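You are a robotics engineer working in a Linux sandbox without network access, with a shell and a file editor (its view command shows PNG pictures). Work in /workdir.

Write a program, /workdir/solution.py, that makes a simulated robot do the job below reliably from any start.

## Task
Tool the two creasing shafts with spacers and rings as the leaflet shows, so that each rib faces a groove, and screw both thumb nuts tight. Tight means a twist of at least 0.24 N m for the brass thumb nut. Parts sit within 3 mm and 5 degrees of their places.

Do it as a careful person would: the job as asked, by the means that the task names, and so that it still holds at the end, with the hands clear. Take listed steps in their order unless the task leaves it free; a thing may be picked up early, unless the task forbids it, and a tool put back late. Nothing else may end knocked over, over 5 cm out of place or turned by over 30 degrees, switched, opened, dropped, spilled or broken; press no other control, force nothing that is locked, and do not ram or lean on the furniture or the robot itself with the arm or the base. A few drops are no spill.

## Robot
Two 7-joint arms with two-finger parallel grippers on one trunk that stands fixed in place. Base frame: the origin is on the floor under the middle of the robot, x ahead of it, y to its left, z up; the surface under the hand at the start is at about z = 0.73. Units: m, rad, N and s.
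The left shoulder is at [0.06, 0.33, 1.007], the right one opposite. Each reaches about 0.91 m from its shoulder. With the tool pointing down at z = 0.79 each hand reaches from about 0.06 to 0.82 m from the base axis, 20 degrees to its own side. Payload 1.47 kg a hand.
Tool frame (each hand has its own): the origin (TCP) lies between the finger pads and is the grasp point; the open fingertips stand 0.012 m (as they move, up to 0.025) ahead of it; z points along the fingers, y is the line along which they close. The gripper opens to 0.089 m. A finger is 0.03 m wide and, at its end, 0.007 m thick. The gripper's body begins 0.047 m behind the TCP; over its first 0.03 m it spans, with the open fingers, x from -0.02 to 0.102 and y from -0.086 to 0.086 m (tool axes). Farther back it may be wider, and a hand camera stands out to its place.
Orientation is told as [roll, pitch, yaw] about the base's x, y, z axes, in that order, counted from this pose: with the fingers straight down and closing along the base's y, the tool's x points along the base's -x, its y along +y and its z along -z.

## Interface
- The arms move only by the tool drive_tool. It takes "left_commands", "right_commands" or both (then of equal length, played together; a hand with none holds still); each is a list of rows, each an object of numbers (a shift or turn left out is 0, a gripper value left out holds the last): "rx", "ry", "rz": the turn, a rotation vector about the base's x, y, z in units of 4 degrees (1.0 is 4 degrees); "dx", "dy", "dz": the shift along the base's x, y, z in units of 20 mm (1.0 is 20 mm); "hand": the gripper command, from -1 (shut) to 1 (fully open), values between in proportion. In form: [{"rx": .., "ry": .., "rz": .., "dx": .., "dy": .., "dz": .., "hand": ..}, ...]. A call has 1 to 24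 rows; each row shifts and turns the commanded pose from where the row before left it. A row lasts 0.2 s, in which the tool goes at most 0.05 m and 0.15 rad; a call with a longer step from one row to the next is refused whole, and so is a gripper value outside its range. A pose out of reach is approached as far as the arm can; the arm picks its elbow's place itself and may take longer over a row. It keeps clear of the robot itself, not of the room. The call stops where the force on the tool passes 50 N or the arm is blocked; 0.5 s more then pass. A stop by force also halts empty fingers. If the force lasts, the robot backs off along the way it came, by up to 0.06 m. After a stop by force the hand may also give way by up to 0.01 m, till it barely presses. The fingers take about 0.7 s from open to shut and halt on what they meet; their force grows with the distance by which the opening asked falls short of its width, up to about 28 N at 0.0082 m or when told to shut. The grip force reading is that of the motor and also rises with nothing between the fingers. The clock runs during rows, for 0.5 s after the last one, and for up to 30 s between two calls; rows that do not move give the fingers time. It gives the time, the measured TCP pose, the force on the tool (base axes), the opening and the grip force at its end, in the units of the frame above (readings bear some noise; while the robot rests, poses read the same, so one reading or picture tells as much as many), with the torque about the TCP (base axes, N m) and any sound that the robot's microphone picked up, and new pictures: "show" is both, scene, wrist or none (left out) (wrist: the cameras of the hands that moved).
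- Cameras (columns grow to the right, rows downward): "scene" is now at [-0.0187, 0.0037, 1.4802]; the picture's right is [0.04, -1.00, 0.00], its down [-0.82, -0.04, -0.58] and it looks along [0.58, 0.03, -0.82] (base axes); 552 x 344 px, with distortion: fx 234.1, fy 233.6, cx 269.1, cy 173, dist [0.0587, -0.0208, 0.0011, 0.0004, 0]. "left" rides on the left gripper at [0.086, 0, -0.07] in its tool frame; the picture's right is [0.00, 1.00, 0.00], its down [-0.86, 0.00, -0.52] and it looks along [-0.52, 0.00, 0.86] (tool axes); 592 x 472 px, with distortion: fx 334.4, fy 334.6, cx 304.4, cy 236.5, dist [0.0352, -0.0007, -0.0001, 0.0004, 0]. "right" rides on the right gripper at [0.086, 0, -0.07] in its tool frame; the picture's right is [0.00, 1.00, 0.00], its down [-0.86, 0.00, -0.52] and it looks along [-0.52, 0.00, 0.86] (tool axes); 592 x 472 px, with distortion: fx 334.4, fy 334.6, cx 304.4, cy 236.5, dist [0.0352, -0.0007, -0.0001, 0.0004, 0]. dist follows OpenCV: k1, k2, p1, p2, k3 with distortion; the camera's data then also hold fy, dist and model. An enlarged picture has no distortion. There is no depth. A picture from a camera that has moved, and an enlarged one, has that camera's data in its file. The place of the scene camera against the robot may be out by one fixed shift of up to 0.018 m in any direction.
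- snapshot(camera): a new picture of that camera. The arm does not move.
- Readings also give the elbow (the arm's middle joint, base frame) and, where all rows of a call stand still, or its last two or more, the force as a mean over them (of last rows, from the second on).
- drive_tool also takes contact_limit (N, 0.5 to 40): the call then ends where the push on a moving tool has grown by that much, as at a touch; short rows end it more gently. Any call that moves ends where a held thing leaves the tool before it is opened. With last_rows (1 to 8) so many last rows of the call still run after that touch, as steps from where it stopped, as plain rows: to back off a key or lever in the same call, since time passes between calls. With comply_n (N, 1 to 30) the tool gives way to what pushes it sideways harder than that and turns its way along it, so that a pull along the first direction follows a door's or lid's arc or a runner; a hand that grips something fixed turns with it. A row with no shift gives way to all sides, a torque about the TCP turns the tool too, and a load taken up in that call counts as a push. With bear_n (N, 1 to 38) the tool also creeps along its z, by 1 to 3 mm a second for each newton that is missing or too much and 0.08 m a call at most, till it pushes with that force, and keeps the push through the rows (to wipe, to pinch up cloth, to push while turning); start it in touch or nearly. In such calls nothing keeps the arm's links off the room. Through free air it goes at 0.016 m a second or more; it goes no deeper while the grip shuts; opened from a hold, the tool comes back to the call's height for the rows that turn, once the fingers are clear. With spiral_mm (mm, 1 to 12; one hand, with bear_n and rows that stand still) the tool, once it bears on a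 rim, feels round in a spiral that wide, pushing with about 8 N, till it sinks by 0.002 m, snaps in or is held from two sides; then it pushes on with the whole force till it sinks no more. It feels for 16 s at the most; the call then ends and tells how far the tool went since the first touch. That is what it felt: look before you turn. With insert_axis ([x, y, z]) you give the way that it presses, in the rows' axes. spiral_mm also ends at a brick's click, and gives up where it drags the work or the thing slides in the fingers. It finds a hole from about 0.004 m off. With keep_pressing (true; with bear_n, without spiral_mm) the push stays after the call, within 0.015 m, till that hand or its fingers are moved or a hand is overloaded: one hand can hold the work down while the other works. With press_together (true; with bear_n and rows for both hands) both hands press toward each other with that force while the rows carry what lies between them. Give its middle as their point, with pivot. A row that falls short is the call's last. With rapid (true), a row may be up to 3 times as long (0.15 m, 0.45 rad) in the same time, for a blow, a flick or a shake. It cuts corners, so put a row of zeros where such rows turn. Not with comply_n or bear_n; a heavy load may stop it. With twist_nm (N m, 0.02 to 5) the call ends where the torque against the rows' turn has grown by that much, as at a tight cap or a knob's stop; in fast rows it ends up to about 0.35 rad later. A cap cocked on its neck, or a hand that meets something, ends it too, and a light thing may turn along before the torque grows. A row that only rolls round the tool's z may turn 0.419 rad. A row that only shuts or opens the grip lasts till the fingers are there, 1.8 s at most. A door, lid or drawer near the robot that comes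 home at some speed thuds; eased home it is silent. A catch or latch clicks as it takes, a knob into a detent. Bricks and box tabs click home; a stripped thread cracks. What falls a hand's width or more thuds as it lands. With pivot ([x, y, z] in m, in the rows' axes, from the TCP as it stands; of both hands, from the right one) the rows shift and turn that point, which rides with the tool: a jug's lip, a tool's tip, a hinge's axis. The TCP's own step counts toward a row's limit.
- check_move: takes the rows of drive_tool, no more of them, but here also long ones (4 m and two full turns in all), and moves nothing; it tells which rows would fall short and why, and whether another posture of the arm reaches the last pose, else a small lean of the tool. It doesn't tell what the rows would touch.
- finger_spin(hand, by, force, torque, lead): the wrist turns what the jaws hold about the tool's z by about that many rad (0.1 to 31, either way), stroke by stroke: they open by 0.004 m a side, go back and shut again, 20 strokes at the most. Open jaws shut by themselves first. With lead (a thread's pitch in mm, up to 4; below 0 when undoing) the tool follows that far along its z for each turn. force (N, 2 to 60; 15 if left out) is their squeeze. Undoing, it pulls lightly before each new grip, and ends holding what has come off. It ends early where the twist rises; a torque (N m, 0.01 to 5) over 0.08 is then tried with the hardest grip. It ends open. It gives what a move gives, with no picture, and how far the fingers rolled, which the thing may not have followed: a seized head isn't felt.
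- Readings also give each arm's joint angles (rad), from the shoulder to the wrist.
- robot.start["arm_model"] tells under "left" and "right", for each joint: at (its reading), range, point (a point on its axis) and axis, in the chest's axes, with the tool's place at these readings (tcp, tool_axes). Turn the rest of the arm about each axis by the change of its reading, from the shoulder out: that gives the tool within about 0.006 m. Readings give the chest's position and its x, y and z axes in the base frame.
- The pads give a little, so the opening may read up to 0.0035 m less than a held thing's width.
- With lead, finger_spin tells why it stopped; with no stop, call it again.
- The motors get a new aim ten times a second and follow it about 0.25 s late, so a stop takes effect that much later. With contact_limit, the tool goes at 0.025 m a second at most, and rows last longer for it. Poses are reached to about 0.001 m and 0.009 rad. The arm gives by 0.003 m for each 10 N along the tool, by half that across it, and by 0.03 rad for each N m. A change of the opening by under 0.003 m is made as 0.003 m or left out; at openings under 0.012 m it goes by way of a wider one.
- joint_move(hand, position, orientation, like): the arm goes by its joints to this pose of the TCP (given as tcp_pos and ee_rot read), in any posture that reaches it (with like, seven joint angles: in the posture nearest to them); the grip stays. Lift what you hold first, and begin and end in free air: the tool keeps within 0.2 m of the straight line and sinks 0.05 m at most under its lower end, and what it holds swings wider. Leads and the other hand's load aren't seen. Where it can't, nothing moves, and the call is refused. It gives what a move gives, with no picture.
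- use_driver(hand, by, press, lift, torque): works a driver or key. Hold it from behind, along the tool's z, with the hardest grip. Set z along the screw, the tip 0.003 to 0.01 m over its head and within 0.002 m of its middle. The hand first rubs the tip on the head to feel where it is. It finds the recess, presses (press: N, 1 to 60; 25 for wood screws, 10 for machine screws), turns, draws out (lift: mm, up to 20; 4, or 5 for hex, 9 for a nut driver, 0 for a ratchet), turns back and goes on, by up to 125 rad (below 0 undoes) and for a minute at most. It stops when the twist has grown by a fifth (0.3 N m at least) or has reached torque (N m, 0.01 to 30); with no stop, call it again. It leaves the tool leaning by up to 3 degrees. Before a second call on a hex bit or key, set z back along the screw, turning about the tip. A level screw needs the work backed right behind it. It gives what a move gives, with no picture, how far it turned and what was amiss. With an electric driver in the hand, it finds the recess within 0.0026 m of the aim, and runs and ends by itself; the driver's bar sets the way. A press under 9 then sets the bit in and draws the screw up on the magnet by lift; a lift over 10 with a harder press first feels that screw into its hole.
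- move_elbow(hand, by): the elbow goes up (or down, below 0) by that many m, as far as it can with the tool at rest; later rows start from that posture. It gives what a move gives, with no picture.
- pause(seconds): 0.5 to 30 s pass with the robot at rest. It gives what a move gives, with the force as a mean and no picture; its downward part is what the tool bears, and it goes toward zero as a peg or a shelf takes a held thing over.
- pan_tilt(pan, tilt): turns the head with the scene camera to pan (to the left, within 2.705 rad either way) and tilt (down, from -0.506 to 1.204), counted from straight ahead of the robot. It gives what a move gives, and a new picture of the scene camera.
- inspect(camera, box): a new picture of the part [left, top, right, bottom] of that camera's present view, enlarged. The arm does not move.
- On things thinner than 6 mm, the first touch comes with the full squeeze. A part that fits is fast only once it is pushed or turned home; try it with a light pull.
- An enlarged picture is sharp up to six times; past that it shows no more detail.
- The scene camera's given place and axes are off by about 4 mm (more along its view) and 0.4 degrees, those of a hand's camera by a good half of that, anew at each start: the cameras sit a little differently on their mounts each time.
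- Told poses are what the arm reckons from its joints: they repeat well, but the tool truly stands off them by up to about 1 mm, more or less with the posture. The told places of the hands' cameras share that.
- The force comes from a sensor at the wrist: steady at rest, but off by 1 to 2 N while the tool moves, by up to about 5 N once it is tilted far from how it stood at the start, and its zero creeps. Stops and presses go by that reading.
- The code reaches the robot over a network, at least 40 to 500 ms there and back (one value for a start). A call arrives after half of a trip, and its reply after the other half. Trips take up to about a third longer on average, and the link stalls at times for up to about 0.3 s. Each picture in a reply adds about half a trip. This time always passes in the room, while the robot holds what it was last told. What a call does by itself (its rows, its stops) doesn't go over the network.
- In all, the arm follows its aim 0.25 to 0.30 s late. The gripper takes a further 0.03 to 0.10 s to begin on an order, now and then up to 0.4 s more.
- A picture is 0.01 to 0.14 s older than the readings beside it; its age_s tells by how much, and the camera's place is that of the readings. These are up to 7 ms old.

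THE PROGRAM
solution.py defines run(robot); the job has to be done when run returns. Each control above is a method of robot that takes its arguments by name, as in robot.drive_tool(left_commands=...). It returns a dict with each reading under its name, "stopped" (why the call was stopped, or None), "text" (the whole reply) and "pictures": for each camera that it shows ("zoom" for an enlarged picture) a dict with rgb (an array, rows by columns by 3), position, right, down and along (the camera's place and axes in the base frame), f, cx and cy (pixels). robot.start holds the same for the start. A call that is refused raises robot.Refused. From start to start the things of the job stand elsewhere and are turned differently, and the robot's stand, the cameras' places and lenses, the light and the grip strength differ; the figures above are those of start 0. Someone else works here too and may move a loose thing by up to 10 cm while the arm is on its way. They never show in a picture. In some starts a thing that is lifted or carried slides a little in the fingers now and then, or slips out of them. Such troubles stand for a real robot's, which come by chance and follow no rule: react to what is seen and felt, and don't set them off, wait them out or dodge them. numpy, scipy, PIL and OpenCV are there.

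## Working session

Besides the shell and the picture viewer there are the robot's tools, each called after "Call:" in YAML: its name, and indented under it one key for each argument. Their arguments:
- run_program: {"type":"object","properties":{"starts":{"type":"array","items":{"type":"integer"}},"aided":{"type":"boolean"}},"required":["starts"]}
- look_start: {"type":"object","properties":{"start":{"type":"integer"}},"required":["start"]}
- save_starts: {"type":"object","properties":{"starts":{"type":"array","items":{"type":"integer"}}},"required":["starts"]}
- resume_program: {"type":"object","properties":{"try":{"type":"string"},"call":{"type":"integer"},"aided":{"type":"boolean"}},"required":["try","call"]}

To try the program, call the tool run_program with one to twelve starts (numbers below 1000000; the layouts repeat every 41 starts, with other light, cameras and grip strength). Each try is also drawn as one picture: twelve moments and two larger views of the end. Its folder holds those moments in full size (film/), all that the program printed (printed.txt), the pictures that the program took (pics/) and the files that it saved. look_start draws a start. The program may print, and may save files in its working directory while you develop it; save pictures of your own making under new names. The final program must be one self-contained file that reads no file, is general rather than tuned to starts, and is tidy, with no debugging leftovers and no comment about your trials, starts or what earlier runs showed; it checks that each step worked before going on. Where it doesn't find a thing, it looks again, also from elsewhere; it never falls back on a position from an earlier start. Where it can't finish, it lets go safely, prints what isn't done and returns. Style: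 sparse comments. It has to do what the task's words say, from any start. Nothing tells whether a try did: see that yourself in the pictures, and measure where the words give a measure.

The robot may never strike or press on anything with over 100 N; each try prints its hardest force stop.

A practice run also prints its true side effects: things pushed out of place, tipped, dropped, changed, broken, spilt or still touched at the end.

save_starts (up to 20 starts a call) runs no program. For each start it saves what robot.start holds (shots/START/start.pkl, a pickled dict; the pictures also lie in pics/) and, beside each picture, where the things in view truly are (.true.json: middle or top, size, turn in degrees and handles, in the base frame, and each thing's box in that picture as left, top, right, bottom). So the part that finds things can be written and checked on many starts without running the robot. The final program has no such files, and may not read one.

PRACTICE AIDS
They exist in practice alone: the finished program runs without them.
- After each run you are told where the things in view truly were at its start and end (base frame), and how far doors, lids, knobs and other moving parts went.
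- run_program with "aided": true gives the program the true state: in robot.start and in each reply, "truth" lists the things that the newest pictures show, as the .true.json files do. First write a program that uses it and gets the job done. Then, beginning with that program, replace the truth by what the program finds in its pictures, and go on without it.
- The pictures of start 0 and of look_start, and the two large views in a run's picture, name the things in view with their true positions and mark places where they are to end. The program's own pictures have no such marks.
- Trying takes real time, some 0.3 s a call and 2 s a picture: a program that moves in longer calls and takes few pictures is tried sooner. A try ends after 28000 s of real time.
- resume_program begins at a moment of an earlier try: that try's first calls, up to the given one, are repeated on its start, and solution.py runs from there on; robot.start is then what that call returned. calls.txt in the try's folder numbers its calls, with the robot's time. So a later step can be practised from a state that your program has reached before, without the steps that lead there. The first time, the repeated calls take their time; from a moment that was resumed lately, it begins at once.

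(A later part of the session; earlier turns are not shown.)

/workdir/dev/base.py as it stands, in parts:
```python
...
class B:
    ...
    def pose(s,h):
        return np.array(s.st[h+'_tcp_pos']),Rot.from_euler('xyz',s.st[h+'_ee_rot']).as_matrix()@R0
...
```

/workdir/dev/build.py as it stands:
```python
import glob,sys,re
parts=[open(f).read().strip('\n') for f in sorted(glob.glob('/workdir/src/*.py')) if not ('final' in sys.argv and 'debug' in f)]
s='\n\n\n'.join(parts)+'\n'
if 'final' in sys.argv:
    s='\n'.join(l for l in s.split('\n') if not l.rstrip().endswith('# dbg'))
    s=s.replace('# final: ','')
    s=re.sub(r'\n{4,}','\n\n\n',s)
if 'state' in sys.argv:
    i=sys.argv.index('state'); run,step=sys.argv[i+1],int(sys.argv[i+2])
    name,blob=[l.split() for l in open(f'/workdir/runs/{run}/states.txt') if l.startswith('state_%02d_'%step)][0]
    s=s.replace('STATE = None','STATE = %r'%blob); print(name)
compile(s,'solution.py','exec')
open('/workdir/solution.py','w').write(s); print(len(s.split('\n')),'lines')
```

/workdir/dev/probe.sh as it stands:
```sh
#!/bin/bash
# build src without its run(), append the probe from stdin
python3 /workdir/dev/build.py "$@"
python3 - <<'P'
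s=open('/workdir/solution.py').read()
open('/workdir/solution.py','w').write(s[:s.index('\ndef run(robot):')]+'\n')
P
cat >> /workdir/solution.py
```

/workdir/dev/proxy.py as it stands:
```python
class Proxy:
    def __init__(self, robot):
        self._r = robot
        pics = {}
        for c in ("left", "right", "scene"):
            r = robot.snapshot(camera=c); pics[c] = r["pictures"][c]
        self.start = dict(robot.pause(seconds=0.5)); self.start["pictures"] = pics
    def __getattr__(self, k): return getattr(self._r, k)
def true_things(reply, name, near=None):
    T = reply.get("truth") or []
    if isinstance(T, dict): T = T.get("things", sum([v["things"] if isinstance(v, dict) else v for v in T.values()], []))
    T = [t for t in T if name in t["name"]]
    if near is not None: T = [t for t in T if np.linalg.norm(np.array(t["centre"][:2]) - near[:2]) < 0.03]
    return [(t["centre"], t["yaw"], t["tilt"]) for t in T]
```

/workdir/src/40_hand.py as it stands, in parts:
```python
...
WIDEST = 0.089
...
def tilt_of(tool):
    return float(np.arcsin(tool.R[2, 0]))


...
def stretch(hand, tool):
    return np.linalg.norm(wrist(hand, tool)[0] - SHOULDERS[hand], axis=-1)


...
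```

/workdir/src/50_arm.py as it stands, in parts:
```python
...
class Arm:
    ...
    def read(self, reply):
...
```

Call:
run_program:
  starts: [39,20,2,17,31,21]

```text
start 39: the program ran to its end; ended at 1080 s after 635 calls; force stops 0; side effects: none; picture: runs/022_start39/film.png
truly, at the start (base frame, m): creasing shaft stand middle [0.681, 0.113, 0.813], turned 137.0 degrees; red spacer middle [0.777, 0.398, 0.742], turned 53.0 degrees; rib ring middle [0.496, 0.23, 0.743], turned 15.0 degrees; green spacer middle [0.563, 0.366, 0.751], turned -138.0 degrees; rib ring middle [0.693, 0.318, 0.743], turned -78.0 degrees; blue spacer middle [0.613, 0.281, 0.746], turned -87.0 degrees; rib ring middle [0.595, 0.464, 0.743], turned 12.0 degrees; red spacer middle [0.459, 0.391, 0.742], turned -101.0 degrees; red spacer middle [0.604, -0.044, 0.742], turned 39.0 degrees; groove ring middle [0.717, -0.15, 0.743], turned -114.0 degrees; green spacer middle [0.768, -0.047, 0.751], turned -88.0 degrees; groove ring middle [0.478, -0.188, 0.743], turned -115.0 degrees; blue spacer middle [0.606, -0.249, 0.746], turned -175.0 degrees; groove ring middle [0.468, -0.05, 0.743], turned -88.0 degrees; red spacer middle [0.791, -0.174, 0.742], turned 148.0 degrees; brass thumb nut middle [0.708, 0.441, 0.744], turned 120.0 degrees
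truly, at the end (base frame, m): creasing shaft stand middle [0.681, 0.114, 0.813], turned 137.0 degrees; red spacer middle [0.726, 0.071, 0.866], turned 18.0 degrees; rib ring middle [0.726, 0.071, 0.775], turned 137.0 degrees; green spacer middle [0.726, 0.071, 0.797], turned -128.0 degrees; rib ring middle [0.726, 0.071, 0.819], turned 139.0 degrees; rib ring middle [0.727, 0.071, 0.853], turned 136.0 degrees; red spacer middle [0.636, 0.156, 0.762], turned -90.0 degrees; red spacer middle [0.727, 0.071, 0.762], turned -15.0 degrees; groove ring middle [0.636, 0.156, 0.853], turned 135.0 degrees; green spacer middle [0.636, 0.156, 0.797], turned -71.0 degrees; groove ring middle [0.636, 0.156, 0.819], turned 135.0 degrees; blue spacer middle [0.636, 0.156, 0.836], turned -176.0 degrees; groove ring middle [0.636, 0.156, 0.775], turned 134.0 degrees; red spacer middle [0.636, 0.156, 0.866], turned 143.0 degrees; brass thumb nut middle [0.636, 0.156, 0.879], turned 104.0 degrees; brass thumb nut middle [0.726, 0.071, 0.879], turned -68.0 degrees
Both shafts are tooled and both nuts are tight.

start 20: the program ran to its end; ended at 751 s after 462 calls; force stops 2, the hardest at 50 N; side effects: none; picture: runs/022_start20/film.png
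truly, at the start (base frame, m): creasing shaft stand middle [0.692, 0.05, 0.813], turned -90.0 degrees; red spacer middle [0.773, 0.415, 0.742], turned -179.0 degrees; rib ring middle [0.514, 0.396, 0.743], turned 39.0 degrees; green spacer middle [0.615, 0.268, 0.751], turned 82.0 degrees; rib ring middle [0.694, 0.3, 0.743], turned -124.0 degrees; blue spacer middle [0.518, 0.303, 0.746], turned -174.0 degrees; rib ring middle [0.575, 0.17, 0.743], turned -100.0 degrees; red spacer middle [0.829, 0.34, 0.742], turned -66.0 degrees; red spacer middle [0.798, -0.047, 0.742], turned -83.0 degrees; groove ring middle [0.689, -0.128, 0.743], turned 4.0 degrees; green spacer middle [0.552, -0.235, 0.751], turned -55.0 degrees; groove ring middle [0.605, 0.098, 0.743], turned -100.0 degrees; blue spacer middle [0.677, -0.29, 0.746], turned -90.0 degrees; groove ring middle [0.857, -0.235, 0.743], turned 47.0 degrees; red spacer middle [0.613, -0.286, 0.742], turned -73.0 degrees; brass thumb nut middle [0.664, 0.4, 0.744], turned -67.0 degrees
truly, at the end (base frame, m): creasing shaft stand middle [0.692, 0.05, 0.813], turned -90.0 degrees; rib ring middle [0.692, 0.112, 0.853], turned -90.0 degrees; green spacer middle [0.692, 0.112, 0.797], turned 93.0 degrees; rib ring middle [0.692, 0.112, 0.819], turned -91.0 degrees; blue spacer middle [0.692, 0.112, 0.836], turned 180.0 degrees; rib ring middle [0.692, 0.111, 0.775], turned -93.0 degrees; red spacer middle [0.693, 0.112, 0.866], turned -68.0 degrees; red spacer middle [0.578, 0.107, 0.752], turned -119.0 degrees; groove ring middle [0.692, -0.012, 0.819], turned -88.0 degrees; green spacer middle [0.692, -0.012, 0.797], turned -67.0 degrees; groove ring middle [0.692, -0.012, 0.775], turned -89.0 degrees;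 blue spacer middle [0.692, -0.012, 0.836], turned -90.0 degrees; groove ring middle [0.692, -0.012, 0.853], turned -90.0 degrees; red spacer middle [0.692, -0.012, 0.762], turned -76.0 degrees; brass thumb nut middle [0.664, 0.4, 0.744], turned -67.0 degrees; brass thumb nut middle [0.751, -0.331, 0.744], turned -151.0 degrees
Stopped: no red spacer was found. Not done: red spacer on the groove shaft, thumb nut on the groove shaft, thumb nut on the rib shaft

start 2: the program ran to its end; ended at 1096 s after 633 calls; force stops 0; side effects: none; picture: runs/022_start2/film.png
truly, at the start (base frame, m): creasing shaft stand middle [0.696, -0.097, 0.813], turned -89.0 degrees; red spacer middle [0.748, 0.152, 0.742], turned -34.0 degrees; rib ring middle [0.495, 0.058, 0.743], turned -138.0 degrees; green spacer middle [0.748, 0.081, 0.751], turned 48.0 degrees; rib ring middle [0.606, 0.136, 0.743], turned -90.0 degrees; blue spacer middle [0.503, 0.173, 0.746], turned -71.0 degrees; rib ring middle [0.699, 0.224, 0.743], turned 81.0 degrees; red spacer middle [0.536, 0.308, 0.74], turned 107.0 degrees; red spacer middle [0.7, -0.363, 0.742], turned -109.0 degrees; groove ring middle [0.748, -0.435, 0.743], turned 54.0 degrees; green spacer middle [0.534, -0.122, 0.751], turned 91.0 degrees; groove ring middle [0.744, -0.264, 0.743], turned 142.0 degrees; blue spacer middle [0.64, -0.457, 0.746], turned 14.0 degrees; groove ring middle [0.568, -0.269, 0.743], turned -95.0 degrees; red spacer middle [0.505, -0.032, 0.742], turned 8.0 degrees; brass thumb nut middle [0.468, 0.257, 0.744], turned -170.0 degrees
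truly, at the end (base frame, m): creasing shaft stand middle [0.696, -0.097, 0.813], turned -89.0 degrees; red spacer middle [0.695, -0.035, 0.866], turned -11.0 degrees; rib ring middle [0.695, -0.035, 0.819], turned -89.0 degrees; green spacer middle [0.697, -0.159, 0.797], turned 47.0 degrees; rib ring middle [0.695, -0.035, 0.775], turned -91.0 degrees; blue spacer middle [0.696, -0.035, 0.836], turned -82.0 degrees; rib ring middle [0.696, -0.035, 0.853], turned -90.0 degrees; red spacer middle [0.696, -0.159, 0.866], turned -103.0 degrees; red spacer middle [0.696, -0.159, 0.762], turned -101.0 degrees; groove ring middle [0.696, -0.159, 0.819], turned -90.0 degrees; green spacer middle [0.696, -0.035, 0.797], turned 86.0 degrees; groove ring middle [0.697, -0.159, 0.853], turned -91.0 degrees; blue spacer middle [0.697, -0.159, 0.836], turned 13.0 degrees; groove ring middle [0.696, -0.159, 0.775], turned -88.0 degrees; brass thumb nut middle [0.695, -0.035, 0.88], turned 170.0 degrees; brass thumb nut middle [0.696, -0.159, 0.879], turned -143.0 degrees
Both shafts are tooled and both nuts are tight.

start 17: the program ran to its end; ended at 1013 s after 626 calls; force stops 0; side effects: none; picture: runs/022_start17/film.png
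truly, at the start (base frame, m): creasing shaft stand middle [0.424, -0.113, 0.813], turned 0.0 degrees; red spacer middle [0.248, -0.065, 0.742], turned 0.0 degrees; rib ring middle [0.245, -0.003, 0.743], turned 12.0 degrees; green spacer middle [0.316, 0.212, 0.748], turned -58.0 degrees; rib ring middle [0.315, -0.01, 0.743], turned 76.0 degrees; blue spacer middle [0.465, -0.009, 0.746], turned 18.0 degrees; rib ring middle [0.246, 0.157, 0.743], turned -166.0 degrees; red spacer middle [0.538, 0.08, 0.742], turned 31.0 degrees; red spacer middle [0.494, -0.237, 0.742], turned 127.0 degrees; groove ring middle [0.286, -0.214, 0.743], turned 131.0 degrees; green spacer middle [0.52, -0.424, 0.751], turned 55.0 degrees; blue spacer middle [0.403, -0.56, 0.746], turned -31.0 degrees; groove ring middle [0.479, -0.359, 0.743], turned -93.0 degrees; red spacer middle [0.215, -0.139, 0.742], turned -97.0 degrees; brass thumb nut middle [0.421, 0.11, 0.744], turned 44.0 degrees; creaser leaflet middle [0.661, -0.205, 0.869], turned -91.0 degrees
truly, at the end (base frame, m): creasing shaft stand middle [0.423, -0.113, 0.813], turned -1.0 degrees; rib ring middle [0.362, -0.113, 0.775], turned -3.0 degrees; green spacer middle [0.485, -0.114, 0.797], turned -69.0 degrees; rib ring middle [0.362, -0.112, 0.819], turned 0.0 degrees; blue spacer middle [0.361, -0.113, 0.836], turned 18.0 degrees; rib ring middle [0.362, -0.112, 0.853], turned 0.0 degrees; red spacer middle [0.361, -0.112, 0.866], turned 125.0 degrees; groove ring middle [0.486, -0.114, 0.819], turned -1.0 degrees; green spacer middle [0.361, -0.113, 0.797], turned 92.0 degrees; groove ring middle [0.486, -0.114, 0.853], turned -1.0 degrees; blue spacer middle [0.485, -0.113, 0.836], turned -33.0 degrees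; groove ring middle [0.485, -0.114, 0.775], turned -5.0 degrees; red spacer middle [0.486, -0.114, 0.866], turned -100.0 degrees; brass thumb nut middle [0.485, -0.114, 0.879], turned 1.0 degrees; brass thumb nut middle [0.361, -0.112, 0.879], turned 37.0 degrees; folded red t-shirt middle [0.381, -0.725, 0.761], turned -89.0 degrees
Both shafts are tooled and both nuts are tight.

start 31: the program ran to its end; ended at 604 s after 320 calls; force stops 0; side effects: none; picture: runs/022_start31/film.png
truly, at the start (base frame, m): creasing shaft stand middle [0.622, -0.058, 0.813], turned -166.0 degrees; red spacer middle [0.614, 0.324, 0.742], turned 97.0 degrees; rib ring middle [0.754, 0.074, 0.743], turned 60.0 degrees; green spacer middle [0.57, 0.07, 0.751], turned 90.0 degrees; rib ring middle [0.802, 0.247, 0.743], turned 114.0 degrees; blue spacer middle [0.615, 0.227, 0.746], turned 134.0 degrees; rib ring middle [0.691, 0.284, 0.743], turned -147.0 degrees; red spacer middle [0.527, 0.135, 0.742], turned 29.0 degrees; red spacer middle [0.653, -0.192, 0.742], turned 120.0 degrees; groove ring middle [0.697, -0.356, 0.743], turned -121.0 degrees; green spacer middle [0.513, -0.3, 0.751], turned 5.0 degrees; groove ring middle [0.636, -0.276, 0.743], turned -179.0 degrees; blue spacer middle [0.637, -0.43, 0.746], turned 137.0 degrees; groove ring middle [0.481, -0.377, 0.743], turned -174.0 degrees; red spacer middle [0.801, -0.317, 0.742], turned -154.0 degrees; brass thumb nut middle [0.485, 0.272, 0.744], turned -121.0 degrees
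truly, at the end (base frame, m): creasing shaft stand middle [0.622, -0.058, 0.813], turned -166.0 degrees; red spacer middle [0.614, 0.324, 0.742], turned 97.0 degrees; rib ring middle [0.754, 0.074, 0.743], turned 60.0 degrees; green spacer middle [0.682, -0.044, 0.797], turned 91.0 degrees; rib ring middle [0.683, -0.043, 0.819], turned -165.0 degrees; blue spacer middle [0.682, -0.043, 0.836], turned 129.0 degrees; rib ring middle [0.682, -0.043, 0.775], turned -166.0 degrees; red spacer middle [0.682, -0.043, 0.762], turned 32.0 degrees; red spacer middle [0.562, -0.073, 0.762], turned 131.0 degrees; groove ring middle [0.562, -0.073, 0.819], turned -165.0 degrees; green spacer middle [0.562, -0.073, 0.797], turned 7.0 degrees; groove ring middle [0.562, -0.074, 0.775], turned -165.0 degrees; blue spacer middle [0.657, -0.41, 0.752], turned 127.0 degrees; groove ring middle [0.481, -0.377, 0.743], turned -174.0 degrees; red spacer middle [0.801, -0.317, 0.742], turned -154.0 degrees; brass thumb nut middle [0.485, 0.272, 0.744], turned -121.0 degrees
Stopped: no blue spacer was found. Not done: blue spacer on the groove shaft, groove ring on the groove shaft, rib ring on the rib shaft, red spacer on the rib shaft, red spacer on the groove shaft, thumb nut on the groove shaft, thumb nut on the rib shaft

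start 21: the program ran to its end; ended at 1149 s after 610 calls; force stops 0; side effects: none; picture: runs/022_start21/film.png
truly, at the start (base frame, m): creasing shaft stand middle [0.661, 0.06, 0.813], turned -88.0 degrees; red spacer middle [0.486, 0.232, 0.742], turned 22.0 degrees; rib ring middle [0.694, 0.324, 0.743], turned -3.0 degrees; green spacer middle [0.501, 0.423, 0.751], turned 52.0 degrees; rib ring middle [0.756, 0.208, 0.743], turned -156.0 degrees; blue spacer middle [0.488, 0.361, 0.746], turned 138.0 degrees; rib ring middle [0.601, 0.329, 0.743], turned 11.0 degrees; red spacer middle [0.798, 0.35, 0.742], turned 98.0 degrees; red spacer middle [0.528, 0.113, 0.742], turned 84.0 degrees; groove ring middle [0.527, -0.23, 0.743], turned 176.0 degrees; green spacer middle [0.791, -0.124, 0.751], turned 36.0 degrees; groove ring middle [0.551, 0.004, 0.743], turned 176.0 degrees; blue spacer middle [0.624, -0.295, 0.746], turned -117.0 degrees; groove ring middle [0.791, -0.202, 0.743], turned 47.0 degrees; red spacer middle [0.672, -0.127, 0.742], turned -175.0 degrees; brass thumb nut middle [0.724, -0.293, 0.744], turned 178.0 degrees
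truly, at the end (base frame, m): creasing shaft stand middle [0.661, 0.06, 0.813], turned -89.0 degrees; rib ring middle [0.659, 0.122, 0.775], turned -86.0 degrees; green spacer middle [0.66, 0.121, 0.797], turned 44.0 degrees; rib ring middle [0.659, 0.122, 0.853], turned -89.0 degrees; blue spacer middle [0.66, 0.122, 0.836], turned 136.0 degrees; rib ring middle [0.66, 0.121, 0.819], turned -90.0 degrees; red spacer middle [0.66, 0.122, 0.866], turned 99.0 degrees; red spacer middle [0.66, 0.122, 0.762], turned 89.0 degrees; groove ring middle [0.663, -0.002, 0.819], turned -91.0 degrees; green spacer middle [0.662, -0.002, 0.797], turned 35.0 degrees; groove ring middle [0.663, -0.003, 0.775], turned -90.0 degrees; blue spacer middle [0.663, -0.002, 0.836], turned -115.0 degrees; groove ring middle [0.662, -0.002, 0.853], turned -91.0 degrees; red spacer middle [0.663, -0.002, 0.866], turned -177.0 degrees; brass thumb nut middle [0.659, 0.122, 0.879], turned -98.0 degrees; brass thumb nut middle [0.663, -0.002, 0.879], turned 144.0 degrees
Both shafts are tooled and both nuts are tight.
```

```bash
cd /workdir
grep -n -v "turned\|grip \|tighten" runs/022_start20/log.txt | cut -c1-260 | tail -60
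```

```text
113:  stop right [ 0.8528 -0.2353  0.7643] [-0.1  0.1 -0.7] [-0.01 -0.03  0.02] 0.0479 ['stops so far: 2, the hardest at 50 N', 'stopped in row 1 (right hand): the force on the tool passed its limit at 50 N (the readings are from after the']
114:  put -1.9 [-2.4 -0.5  6.8]
115:  seen [('gro', 0.5406, 0.0036, 0.7328, 0.81, 0.03, 45)]
116:plan groove ring groove right [0.541 0.004 0.733] tilt 0.12 az 2.75 0.39 spot None release None cost 1.0
117:  seen [('gro', 0.5412, 0.0022, 0.7374, 0.84, 0.0, 45)]
118:plan groove ring groove right [0.541 0.002 0.737] tilt 0.12 az 2.75 0.39 spot None release None cost 0.7
119:  close [-0.2 -0.2 -2.5] 0.99 0.01 0.9 False
120:  held 0.0444 [-2.8  0.  26.5] [-2.6 -0.  26.7]
121:  sight part 0.94 [-0.5 -0.5  0.1] tilt 0.003 spin 0.1 True tip 0.88 [0.1 0.4 0. ] 0.0444
122:  thread [-0.4  0.   0.3] depth 43.4 [-1.5 -0.2 -1.1] [0.01 0.01 0.01] 0.0444
123:  seated groove ring 0.94 0.35 [ 0.2  0.1 -1. ] 4.3 524.7
124:checkpoint state_11_328.txt rib ring rib
125:plan rib ring rib left [0.514 0.398 0.733] tilt 0.0 az 1.07 -1.18 spot None release None cost 0.8
126:  seen [('rib', 0.514, 0.395, 0.7329, 0.89, 0.02, 39)]
127:plan rib ring rib left [0.514 0.395 0.733] tilt 0.0 az 1.08 -1.18 spot None release None cost 0.0
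128:  close [-0.1  0.5  1.9] 0.98 0.01 -1.5 False
129:  held 0.0444 [-0.   0.  24.9] [ 0.9 -0.1 24.1]
130:  sight part 0.91 [ 0.4  0.2 -0.3] tilt 0.01 spin -0.6 True tip 0.81 [-0.2 -0.6  0. ] 0.0444
131:  thread [-0.1 -0.1  1.7] depth 42.0 [-4.2  1.5  2.6] [-0.14  0.1  -0.02] 0.0444
132:  seated rib ring 0.99 0.99 [ 0.2  1.1 -0.6] -0.6 566.2
133:checkpoint state_12_354.txt red spacer rib
134:plan red spacer rib left [0.829 0.34  0.734] tilt 0.27 az 0.0 0.0 spot None release None cost 2.2
135:  seen [('red', 0.8287, 0.3399, 0.7341, 0.82, 0.0, '')]
136:plan red spacer rib left [0.829 0.34  0.734] tilt 0.27 az 0.0 0.0 spot None release None cost 2.1
137:  close [ 0.4 -0.1  0.4] 0.97 0.01 0.0 False
138:  held 0.0325 [-6.7  0.  28.9] [-6.8 -0.2 28.6]
139:  sight part 0.94 [-0.3  0.1 -0.1] tilt 0.002 spin 0.0 False tip 0.88 [-0.1  0.2  0. ] 0.0325
140:  thread [ 0.4 -0.4  3.5] depth 26.2 [-2.1  1.9  3.5] [-0.12  0.12 -0.02] 0.0325
141:  sight part 0.93 [-0.3  0.5 -0. ] tilt 0.001 spin 0.0 False tip 0.85 [-0.2  0.1  0. ] 0.0325
142:  thread [ 0.2 -0.6 -0.7] depth 30.4 [ 0.3  1.1 -0.7] [-0.15  0.05 -0.02] 0.0325
143:  seated red spacer 0.98 0.98 [ 0.1  0.1 -1.4]  605.9
144:checkpoint state_13_384.txt red spacer groove
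145:plan red spacer groove right [ 0.8   -0.048  0.734] tilt 0.5 az 1.18 1.18 spot [0.54170142 0.00120198 0.73504718] release None cost 8.4
146:  seen [('red', 0.7978, -0.0463, 0.7355, 1.0, 0.01, '')]
147:plan red spacer groove right [ 0.798 -0.046  0.735] tilt 0.5 az 1.18 1.18 spot [0.54170142 0.00120198 0.73504718] release None cost 8.1
148:  close [ 0.4 -0.   0. ] 0.97 0.01 0.0 False
149:  held 0.0337 [-11.5   0.   28.8] [-11.3   0.1  28.4]
150:  stop right [ 0.5406 -0.0015  0.7659] [-0.2  0.1 -0.1] [ 0.04 -0.06 -0.01] 0.0325 ['stops so far: 2, the hardest at 50 N', 'stopped in row 12 (right hand): the force on the tool changed by as much as was asked; the commanded pose now ']
151:  put 0.6 [-0.2  0.1 -0.1]
152:  seen [('red', 0.5418, 0.0018, 0.7352, 0.97, 0.01, '')]
153:plan red spacer groove right [0.542 0.002 0.735] tilt 0.12 az 1.18 6.87 spot None release None cost 0.8
154:  seen [('red', 0.542, 0.001, 0.7335, 0.97, 0.01, '')]
155:plan red spacer groove right [0.542 0.001 0.734] tilt 0.12 az 1.18 6.87 spot None release None cost 0.8
156:  close [-0.1  0.5  1.3] 0.98 0.0 0.0 False
157:  held 0.0325 [-2.8  0.  27.9] [-2.8  0.5 28. ]
158:  stop right [5.410e-01 5.000e-04 9.417e-01] [-0.4  0.1 -1. ] [ 0.01 -0.06  0.01] 0.0 ['heard: thud', 'stops so far: 2, the hardest at 50 N', 'stopped in row 7 (right hand): the held thing left the tool; the commanded pose is now the measured one']
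159:LOST
160:  seen []
161:survey [('thu', 0.665, 0.4, 0.91), ('thu', 0.752, -0.333, 0.84)]
162:survey [('thu', 0.665, 0.4, 0.89), ('thu', 0.752, -0.333, 0.83)]
163:  seen []
164:  seen []
165:  seen []
166:  seen []
167:  seen []
168:  seen [('thu', 0.7506, -0.3309, 0.7328, 0.92, 0.01, '')]
169:  seen []
170:  seen []
171:  seen []
172:  seen []
```

```bash
cd /workdir && for s in 39 20 2 17 31 21; do echo == $s; grep -c LOST runs/022_start$s/log.txt; grep "seated.*ring" runs/022_start$s/log.txt | cut -c1-100; done; ls runs/022_start17; ls runs/022_start17/pics | tail -5
```

```text
== 39
0
  seated groove ring 0.99 0.99 [ 0.3  0.  -0.5]  171.4
  seated rib ring 0.98 0.98 [-0.6  0.1 -0.9] 1.1 207.2
  seated groove ring 1.0 1.0 [ 0.   0.1 -0. ] -28.1 346.3
  seated rib ring 0.98 0.98 [-0.6 -0.2 -0.3] 2.7 388.8
  seated groove ring 0.93 0.76 [ 0.3 -0.7  0.3] 0.1 496.2
  seated rib ring 1.0 1.0 [-0.1  0.  -0.9] -0.4 535.2
== 20
2
  seated groove ring 0.65 0.65 [-2.   0.9 -2.1] 25.6 182.2
  seated rib ring 0.89 0.89 [-1.1  1.5 -2.4] -2.3 220.2
  seated groove ring 0.96 0.52 [ 0.2 -0.3 -0.6]  345.7
  seated rib ring 0.98 0.98 [-0.1  1.2 -0.5] -2.2 385.8
  seated groove ring 0.94 0.35 [ 0.2  0.1 -1. ] 4.3 524.7
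  seated rib ring 0.99 0.99 [ 0.2  1.1 -0.6] -0.6 566.2
== 2
3
  seated groove ring 0.65 0.21 [-0.8  0.1  0.1] -130.1 157.5
  seated rib ring 1.0 1.0 [-0.8 -0.1 -0.4] 34.5 191.8
  seated groove ring 0.92 0.8 [-0.2 -0.5  0.4] 0.0 303.4
  seated rib ring 1.0 1.0 [-0.2  0.1 -0.4]  338.2
  seated groove ring 0.99 0.41 [ 0.2 -0.1 -0.2] 0.0 464.4
  seated rib ring 1.0 1.0 [ 0.5 -0.4 -0.1] -1.3 525.6
== 17
1
  seated groove ring 0.97 0.33 [-0.  -0.7  0.6] -3.7 150.7
  seated rib ring 0.99 0.99 [-0.1 -0.5 -0.2] -3.4 182.7
  seated groove ring 0.91 0.41 [ 0.3 -0.3  0.2] 53.0 283.7
  seated rib ring 0.98 0.98 [-0.1  0.3 -0.8] 0.0 313.2
  seated groove ring 0.89 0.29 [-0.4 -0.  -0. ] 0.4 435.8
  seated rib ring 0.91 0.91 [-0.   0.5 -0.2] 0.7 494.5
== 31
1
  seated groove ring 0.98 0.93 [-0.4 -0.9  0.4] 1.2 175.8
  seated rib ring 0.9 0.9 [-0.1  0.9 -1.3] 28.6 257.2
  seated groove ring 1.0 0.82 [-0.4  0.4 -0.3]  381.7
  seated rib ring 0.98 0.98 [0.2 0.  0.2] 1.1 429.0
== 21
0
  seated groove ring 0.76 0.76 [-0.3 -0.5 -0.1] 23.5 178.3
  seated rib ring 0.98 0.98 [-0.7  0.1  0.6] 1.8 218.0
  seated groove ring 0.94 0.74 [-0.1 -0.2 -0.1] -1.9 358.7
  seated rib ring 1.0 1.0 [-0.4  0.1 -0.4] -2.1 399.8
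  seated groove ring 0.96 0.66 [-0.3  0.1 -0.8] -0.9 572.5
  seated rib ring 0.98 0.98 [-0.1 -0.1 -0.6] -0.8 613.2
calls.txt
dump.pkl
film
film.png
log.txt
pics
printed.txt
solution.py
states.txt
596_zoom.png
601_zoom.json
601_zoom.png
676_zoom.json
676_zoom.png
```

```bash
cd /workdir && sed -n 88,114p runs/022_start20/log.txt | cut -c1-400; grep -n "50 N" runs/022_start20/calls.txt | head -3 | cut -c1-300; sed -n 1,5p runs/022_start20/calls.txt | cut -c1-200
```

```text
checkpoint state_08_242.txt blue spacer rib
plan blue spacer rib left [0.517 0.305 0.732] tilt 0.0 az 5.11 5.11 spot None release None cost 0.0
  seen [('rib', 0.5136, 0.3983, 0.7334, 0.94, 0.01, 39), ('blu', 0.5176, 0.3046, 0.7326, 0.91, 0.02, '')]
plan blue spacer rib left [0.518 0.305 0.733] tilt 0.0 az 5.11 5.11 spot None release None cost 0.0
  close [ 0.1 -1.   2.1] 0.99 0.01 0.0 False
  held 0.0325 [-0.   0.  30.3] [ 0.3  0.1 29.4]
  sight part 0.93 [-0.4 -0.4 -0.6] tilt 0.01 spin 0.0 False tip 0.86 [-0.1  0.3  0. ] 0.0325
  thread [-0.5 -0.2 -1.3] depth 65.0 [ 0.1  0.6 -0.7] [-0.1   0.01  0.01] 0.0325
  seated blue spacer 0.97 0.97 [-0.5 -0.1 -0.8]  415.8
checkpoint state_09_263.txt blue spacer groove
plan blue spacer groove right [ 0.677 -0.291  0.734] tilt 0.12 az 0.39 0.39 spot None release None cost 1.6
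  seen [('blu', 0.677, -0.2901, 0.7338, 0.98, 0.01, ''), ('thu', 0.7511, -0.3314, 0.7305, 0.83, 0.08, '')]
plan blue spacer groove right [ 0.677 -0.29   0.734] tilt 0.12 az 0.39 0.39 spot None release None cost 0.8
  close [0.3 0.1 1.2] 0.99 0.01 0.0 False
  held 0.0325 [-3.3  0.  31.9] [-2.9 -0.6 30.5]
  sight part 0.93 [-0.2 -0.2 -0.1] tilt 0.001 spin 0.0 False tip 0.85 [0.1 0.3 0. ] 0.0325
  thread [-0.4 -0.1 -0.6] depth 64.3 [-0.3 -0.2 -0.8] [ 0.06 -0.04  0.02] 0.0325
  seated blue spacer 0.99 0.99 [ 0.3 -0.4  0.5]  452.8
checkpoint state_10_287.txt groove ring groove
plan groove ring groove right [ 0.86  -0.237  0.734] tilt 0.5 az 6.32 6.32 spot [0.54170142 0.00120198 0.73504718] release None cost 6.5
  seen [('gro', 0.8567, -0.2333, 0.733, 0.86, 0.12, 47)]
plan groove ring groove right [ 0.857 -0.233  0.733] tilt 0.5 az 6.32 6.32 spot [0.54170142 0.00120198 0.73504718] release None cost 6.4
  close [-0.3 -1.8  0.7] 0.97 0.02 0.1 False
  stop right [ 0.8528 -0.2355  0.7641] [-0.1 -0.3 -1.2] [ 0.04 -0.06  0.03] 0.0479 ['stops so far: 1, the hardest at 50 N', 'stopped in row 1 (right hand): the force on the tool passed its limit at 50 N (the readings are from after the']
  held 0.0479 [-11.5   0.   27.4] [-11.3  -0.3  28.5]
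  stop right [ 0.8528 -0.2353  0.7643] [-0.1  0.1 -0.7] [-0.01 -0.03  0.02] 0.0479 ['stops so far: 2, the hardest at 50 N', 'stopped in row 1 (right hand): the force on the tool passed its limit at 50 N (the readings are from after the']
  put -1.9 [-2.4 -0.5  6.8]
1 2.9 s joint_move
2 5.6 s joint_move
3 6.8 s pan_tilt
4 7.7 s inspect
5 13.1 s drive_tool
```

View /workdir/runs/022_start20/film.png

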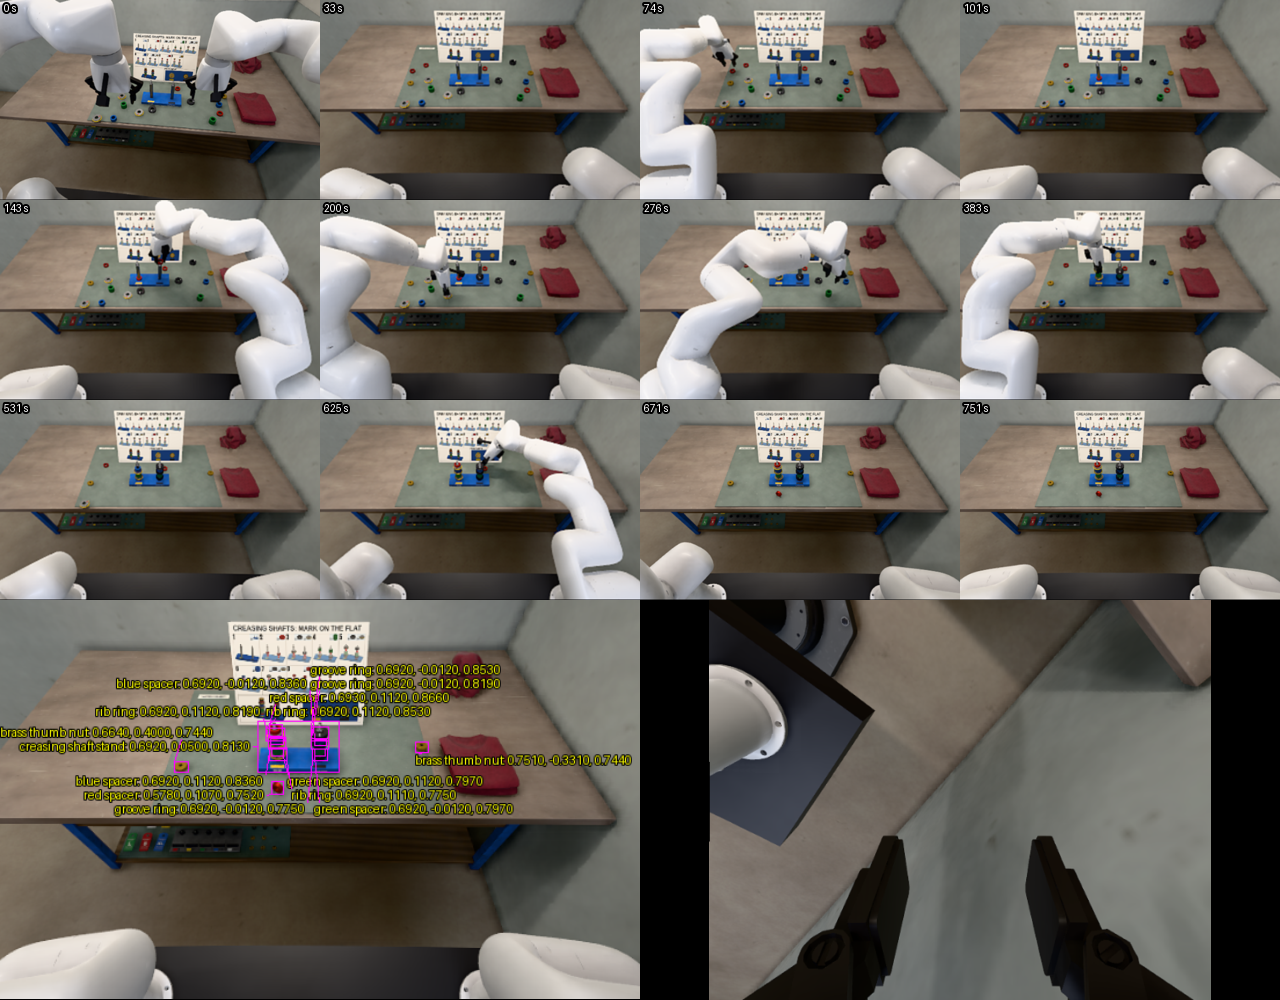

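```bash
cd /workdir && sed -n 286,306p runs/022_start20/calls.txt; ls runs/022_start20/pics | grep png | tr '\n' ' ' | cut -c1-1500; cat dev/mont.py
```

```text
286 453.0 s inspect
287 454.0 s drive_tool
288 456.0 s drive_tool
289 458.9 s drive_tool
290 459.0 s inspect
291 461.5 s drive_tool
292 462.8 s drive_tool
293 467.2 s drive_tool
294 467.3 s inspect
295 468.4 s drive_tool
296 470.8 s drive_tool
297 472.4 s drive_tool
298 473.1 s drive_tool
299 476.2 s drive_tool
300 477.4 s drive_tool
301 482.2 s drive_tool
302 485.5 s drive_tool
303 486.5 s drive_tool
304 488.5 s drive_tool
305 488.6 s inspect
306 493.7 s drive_tool
000_left.png 000_right.png 000_scene.png 004_scene.png 005_zoom.png 009_left.png 012_left.png 015_left.png 018_left.png 022_scene.png 023_zoom.png 024_zoom.png 025_zoom.png 026_zoom.png 027_zoom.png 028_zoom.png 032_zoom.png 042_zoom.png 047_zoom.png 054_zoom.png 065_zoom.png 072_right.png 074_right.png 077_right.png 080_right.png 084_zoom.png 089_zoom.png 096_zoom.png 107_zoom.png 111_zoom.png 116_zoom.png 123_zoom.png 131_zoom.png 138_zoom.png 143_zoom.png 149_zoom.png 159_zoom.png 164_zoom.png 168_zoom.png 175_zoom.png 185_zoom.png 189_zoom.png 194_zoom.png 201_zoom.png 203_zoom.png 208_zoom.png 214_zoom.png 224_zoom.png 232_zoom.png 236_zoom.png 243_zoom.png 253_zoom.png 259_zoom.png 264_zoom.png 270_zoom.png 279_zoom.png 283_zoom.png 287_zoom.png 294_zoom.png 301_zoom.png 307_zoom.png 311_zoom.png 317_zoom.png 327_zoom.png 331_zoom.png 335_zoom.png 347_zoom.png 350_zoom.png 355_zoom.png 361_zoom.png 370_zoom.png 378_zoom.png 382_zoom.png 388_zoom.png 398_zoom.png 402_zoom.png 406_zoom.png 412_zoom.png 422_zoom.png 429_zoom.png 434_zoom.png 439_zoom.png 450_zoom.png 453_zoom.png 457_zoom.png 465_zoom.png 467_scene.png 468_zoom.png 469_zoom.png 470_zoom.png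 471_zoom.png 472_zoom.png 473_zoom.png 474_scene.png 475_zoom.png 476_zoom.png 477_zoom.png 478_zoom.png 479_zoom.png 480_zoom.png 482_zoom.png 486_zoom.png 488_zoom.png 491_zoom.png 494_zoom.png 498_zoom.png 501_zoom.png 503_zoom.png 506_zoom.png 509_zoom.png 
import sys,cv2,numpy as np
def mont(files,cols,out='/tmp/m.png',scale=1.0):
    a=[cv2.imread(f) if isinstance(f,str) else f for f in files]
    h=max(i.shape[0] for i in a); w=max(i.shape[1] for i in a)
    rows=(len(a)+cols-1)//cols
    M=np.zeros((rows*h,cols*w,3),np.uint8)
    for k,i in enumerate(a): M[k//cols*h:k//cols*h+i.shape[0],k%cols*w:k%cols*w+i.shape[1]]=i
    if scale!=1: M=cv2.resize(M,None,fx=scale,fy=scale,interpolation=cv2.INTER_AREA)
    cv2.imwrite(out,M)
if __name__=='__main__':
    mont(sys.argv[4:],int(sys.argv[2]),sys.argv[1],float(sys.argv[3]))
```

```bash
cd /workdir && python3 dev/mont.py /tmp/m.png 2 1 runs/022_start20/pics/{327,331,335,347}_zoom.png; head -8 runs/022_start20/log.txt | cut -c1-250
```

```text
stand [0.6931 0.0414 0.7658] -89.9 0.79 leaflet [0.879 0.047 0.735]
calibrated left [-1.5 -2.   4.8 -3.1 -0.1 -1.1] [0.6923 0.0502 0.755 ] -90.05 0.81
survey [('blu', 0.678, -0.292, 0.98), ('blu', 0.519, 0.304, 0.98), ('gre', 0.617, 0.269, 0.97), ('red', 0.8, -0.048, 0.97), ('gro', 0.607, 0.098, 0.96), ('red', 0.614, -0.287, 0.96), ('red', 0.775, 0.415, 0.96), ('red', 0.831, 0.34, 0.96), ('gre', 0.
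  seen [('gro', 0.6051, 0.0989, 0.7349, 0.81, 0.01, -99)]
  stop left [0.5413 0.0014 0.7593] [ 0.1 -0.1  0. ] [0.01 0.01 0.  ] 0.0 ['stopped in row 14 (left hand): the force on the tool changed by as much as was asked; the commanded pose now l']
touch [0.542 0.001 0.735] True 0.7350471772623764
checkpoint state_00_30.txt red spacer rib
plan red spacer rib left [0.775 0.415 0.734] tilt 0.12 az 0.0 0.0 spot None release None cost 0.7
```

View /tmp/m.png

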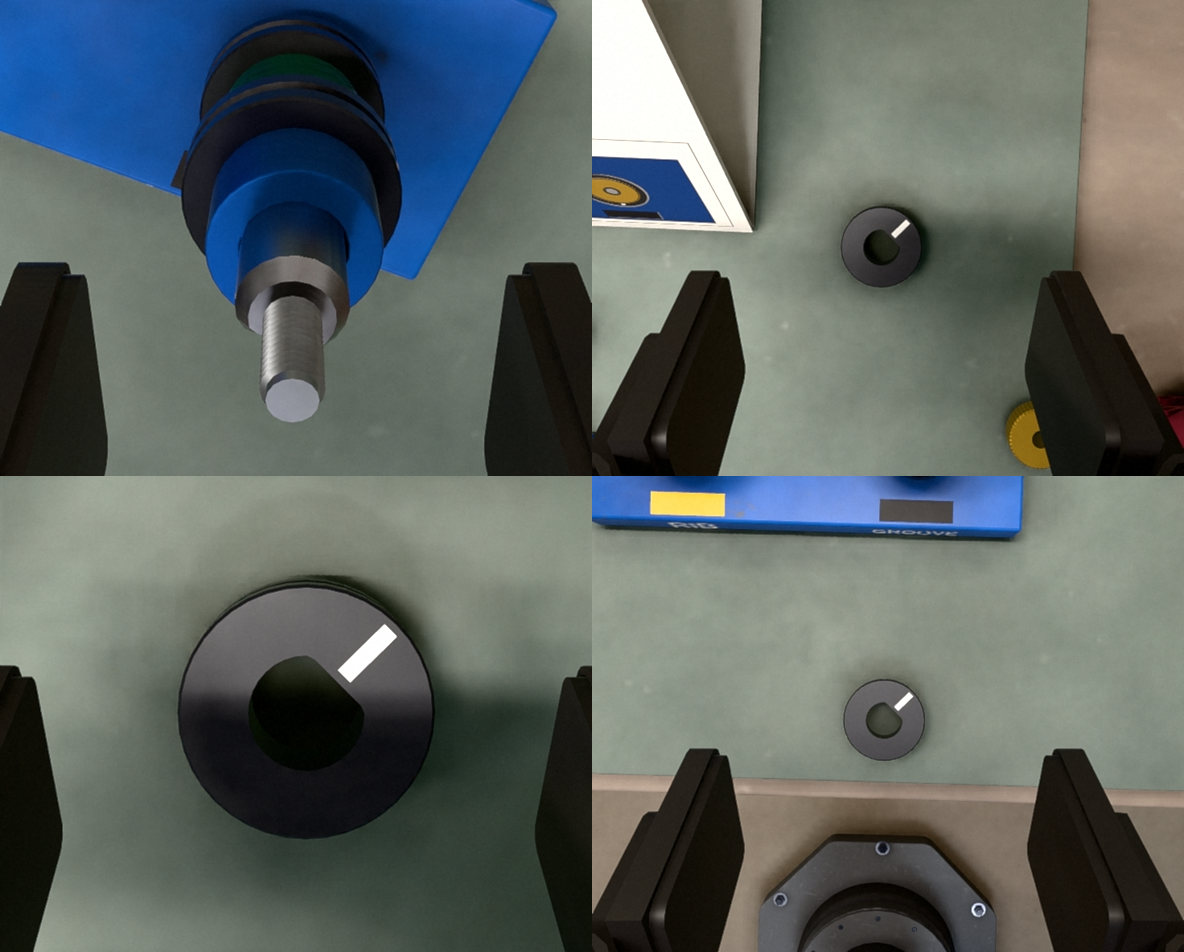

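```bash
cd /workdir && (cat dev/proxy.py; cat <<'E'
def run(robot):
    r = Proxy(robot)
    arm = Arm(r, "right")
    def show(t):
        rep = robot.pause(seconds=0.5); arm.read(rep)
        print(t, arm.pose.p.round(4), round(tilt_of(arm.pose), 3), arm.width, arm.force, arm.torque, rep["right_grasp_force"], arm.joints.round(2), round(float(stretch("right", arm.pose)), 4))
    show("start")
    robot.snapshot(camera="right")
    for w in (0.060, 0.056, 0.052, 0.049, 0.046, 0.042, 0.0):
        rep = robot.drive_tool(right_commands=[{"hand": 2 * w / WIDEST - 1}])
        print(rep["stopped"])
        show(w)
    robot.snapshot(camera="right")
    robot.snapshot(camera="scene")
    for k in range(3):
        rep = robot.drive_tool(right_commands=[{"dz": 0.1}]); print(rep["stopped"]); show("up")
E
) | dev/probe.sh
```

```text
1697 lines
```

Call:
resume_program:
  try: "runs/022_start20"
  call: 296

```text
start 20: the program ran to its end; ended at 495 s after 28 calls; force stops 4, the hardest at 50 N; side effects: cr ring15 is still touched; picture: runs/023_start20/film.png
truly, at the start (base frame, m): creasing shaft stand middle [0.692, 0.05, 0.813], turned -90.0 degrees; red spacer middle [0.773, 0.415, 0.742], turned -179.0 degrees; rib ring middle [0.514, 0.396, 0.743], turned 39.0 degrees; green spacer middle [0.615, 0.268, 0.751], turned 82.0 degrees; rib ring middle [0.694, 0.3, 0.743], turned -124.0 degrees; blue spacer middle [0.518, 0.303, 0.746], turned -174.0 degrees; rib ring middle [0.575, 0.17, 0.743], turned -100.0 degrees; red spacer middle [0.829, 0.34, 0.742], turned -66.0 degrees; red spacer middle [0.798, -0.047, 0.742], turned -83.0 degrees; groove ring middle [0.689, -0.128, 0.743], turned 4.0 degrees; green spacer middle [0.552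, -0.235, 0.751], turned -55.0 degrees; groove ring middle [0.605, 0.098, 0.743], turned -100.0 degrees; blue spacer middle [0.677, -0.29, 0.746], turned -90.0 degrees; groove ring middle [0.857, -0.235, 0.743], turned 47.0 degrees; red spacer middle [0.613, -0.286, 0.742], turned -73.0 degrees; brass thumb nut middle [0.664, 0.4, 0.744], turned -67.0 degrees
truly, at the end (base frame, m): creasing shaft stand middle [0.692, 0.05, 0.813], turned -90.0 degrees; rib ring middle [0.514, 0.396, 0.743], turned 39.0 degrees; green spacer middle [0.692, 0.112, 0.797], turned 93.0 degrees; rib ring middle [0.692, 0.112, 0.819], turned -91.0 degrees; blue spacer middle [0.692, 0.112, 0.836], turned 180.0 degrees; rib ring middle [0.692, 0.111, 0.775], turned -93.0 degrees; red spacer middle [0.829, 0.34, 0.742], turned -66.0 degrees; red spacer middle [0.798, -0.047, 0.742], turned -83.0 degrees; groove ring middle [0.692, -0.012, 0.819], turned -88.0 degrees; green spacer middle [0.692, -0.012, 0.797], turned -67.0 degrees; groove ring middle [0.692, -0.012, 0.775], turned -89.0 degrees; blue spacer middle [0.692, -0.013, 0.836], turned -90.0 degrees; groove ring middle [0.856, -0.235, 0.749], turned 47.0 degrees; brass thumb nut middle [0.664, 0.4, 0.744], turned -67.0 degrees; brass thumb nut middle [0.751, -0.331, 0.744], turned -151.0 degrees; creaser board middle [0.782, 0.05, 0.733], turned -90.0 degrees
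start [ 0.8535 -0.2353  0.7623] 0.499 0.0636 [-0.3  0.  -0.3] [ 0.01 -0.06  0.02] 0.1 [-0.02  1.18  0.26  1.   -0.48  0.5   0.34] 0.618
None
0.06 [ 0.8535 -0.2353  0.7623] 0.499 0.0597 [-0.2 -0.1 -0.4] [ 0.02 -0.06  0.03] 0.1 [-0.02  1.18  0.26  1.   -0.48  0.5   0.34] 0.618
None
0.056 [ 0.8535 -0.2355  0.7627] 0.501 0.0556 [ 0.3 -0.2  0.9] [-0.01 -0.09  0.04] 0.8 [-0.02  1.18  0.26  1.   -0.48  0.5   0.34] 0.6176
None
0.052 [ 0.8533 -0.2348  0.7634] 0.501 0.0517 [-0.1  1.   1.7] [ 0.03 -0.11  0.04] 0.0 [-0.02  1.18  0.25  1.   -0.48  0.5   0.34] 0.6174
None
0.049 [ 0.8528 -0.2351  0.7639] 0.499 0.0479 [-2.1 -1.1  2.7] [ 0.11 -0.04  0.06] 8.5 [-0.02  1.18  0.26  1.01 -0.48  0.5   0.34] 0.6171
stopped in row 1 (right hand): the force on the tool passed its limit at 50 N (the readings are from after the stop); the commanded pose is now the measured one
0.046 [ 0.8528 -0.2349  0.7639] 0.496 0.0479 [ 0.3  0.1 -1. ] [0.01 0.03 0.03] 16.3 [-0.02  1.18  0.26  1.   -0.48  0.51  0.34] 0.6176
None
0.042 [ 0.8524 -0.2335  0.7639] 0.497 0.0479 [-0.4  0.1 -1.2] [ 0.01 -0.07  0.03] 16.2 [-0.02  1.18  0.26  1.01 -0.48  0.51  0.34] 0.6173
stopped in row 1 (right hand): the force on the tool passed its limit at 50 N (the readings are from after the stop); the commanded pose is now the measured one
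0.0 [ 0.8526 -0.2347  0.7638] 0.497 0.0479 [-0.4 -0.3 -1.2] [ 0.04 -0.08  0.05] 27.1 [-0.02  1.18  0.26  1.01 -0.48  0.51  0.34] 0.6173
None
up [ 0.8525 -0.2348  0.7653] 0.498 0.0479 [-0.5 -0.1 -2. ] [ 0.03 -0.11  0.02] 27.3 [-0.02  1.17  0.26  1.01 -0.48  0.51  0.34] 0.6169
None
up [ 0.8525 -0.2347  0.7673] 0.498 0.0479 [-0.5  0.  -2. ] [ 0.01 -0.1   0.02] 26.8 [-0.02  1.17  0.26  1.01 -0.48  0.51  0.34] 0.6167
None
up [ 0.8527 -0.2349  0.7695] 0.498 0.0479 [-0.3 -0.1 -2.1] [ 0.02 -0.09  0.02] 27.3 [-0.02  1.16  0.26  1.02 -0.48  0.51  0.34] 0.6167
```

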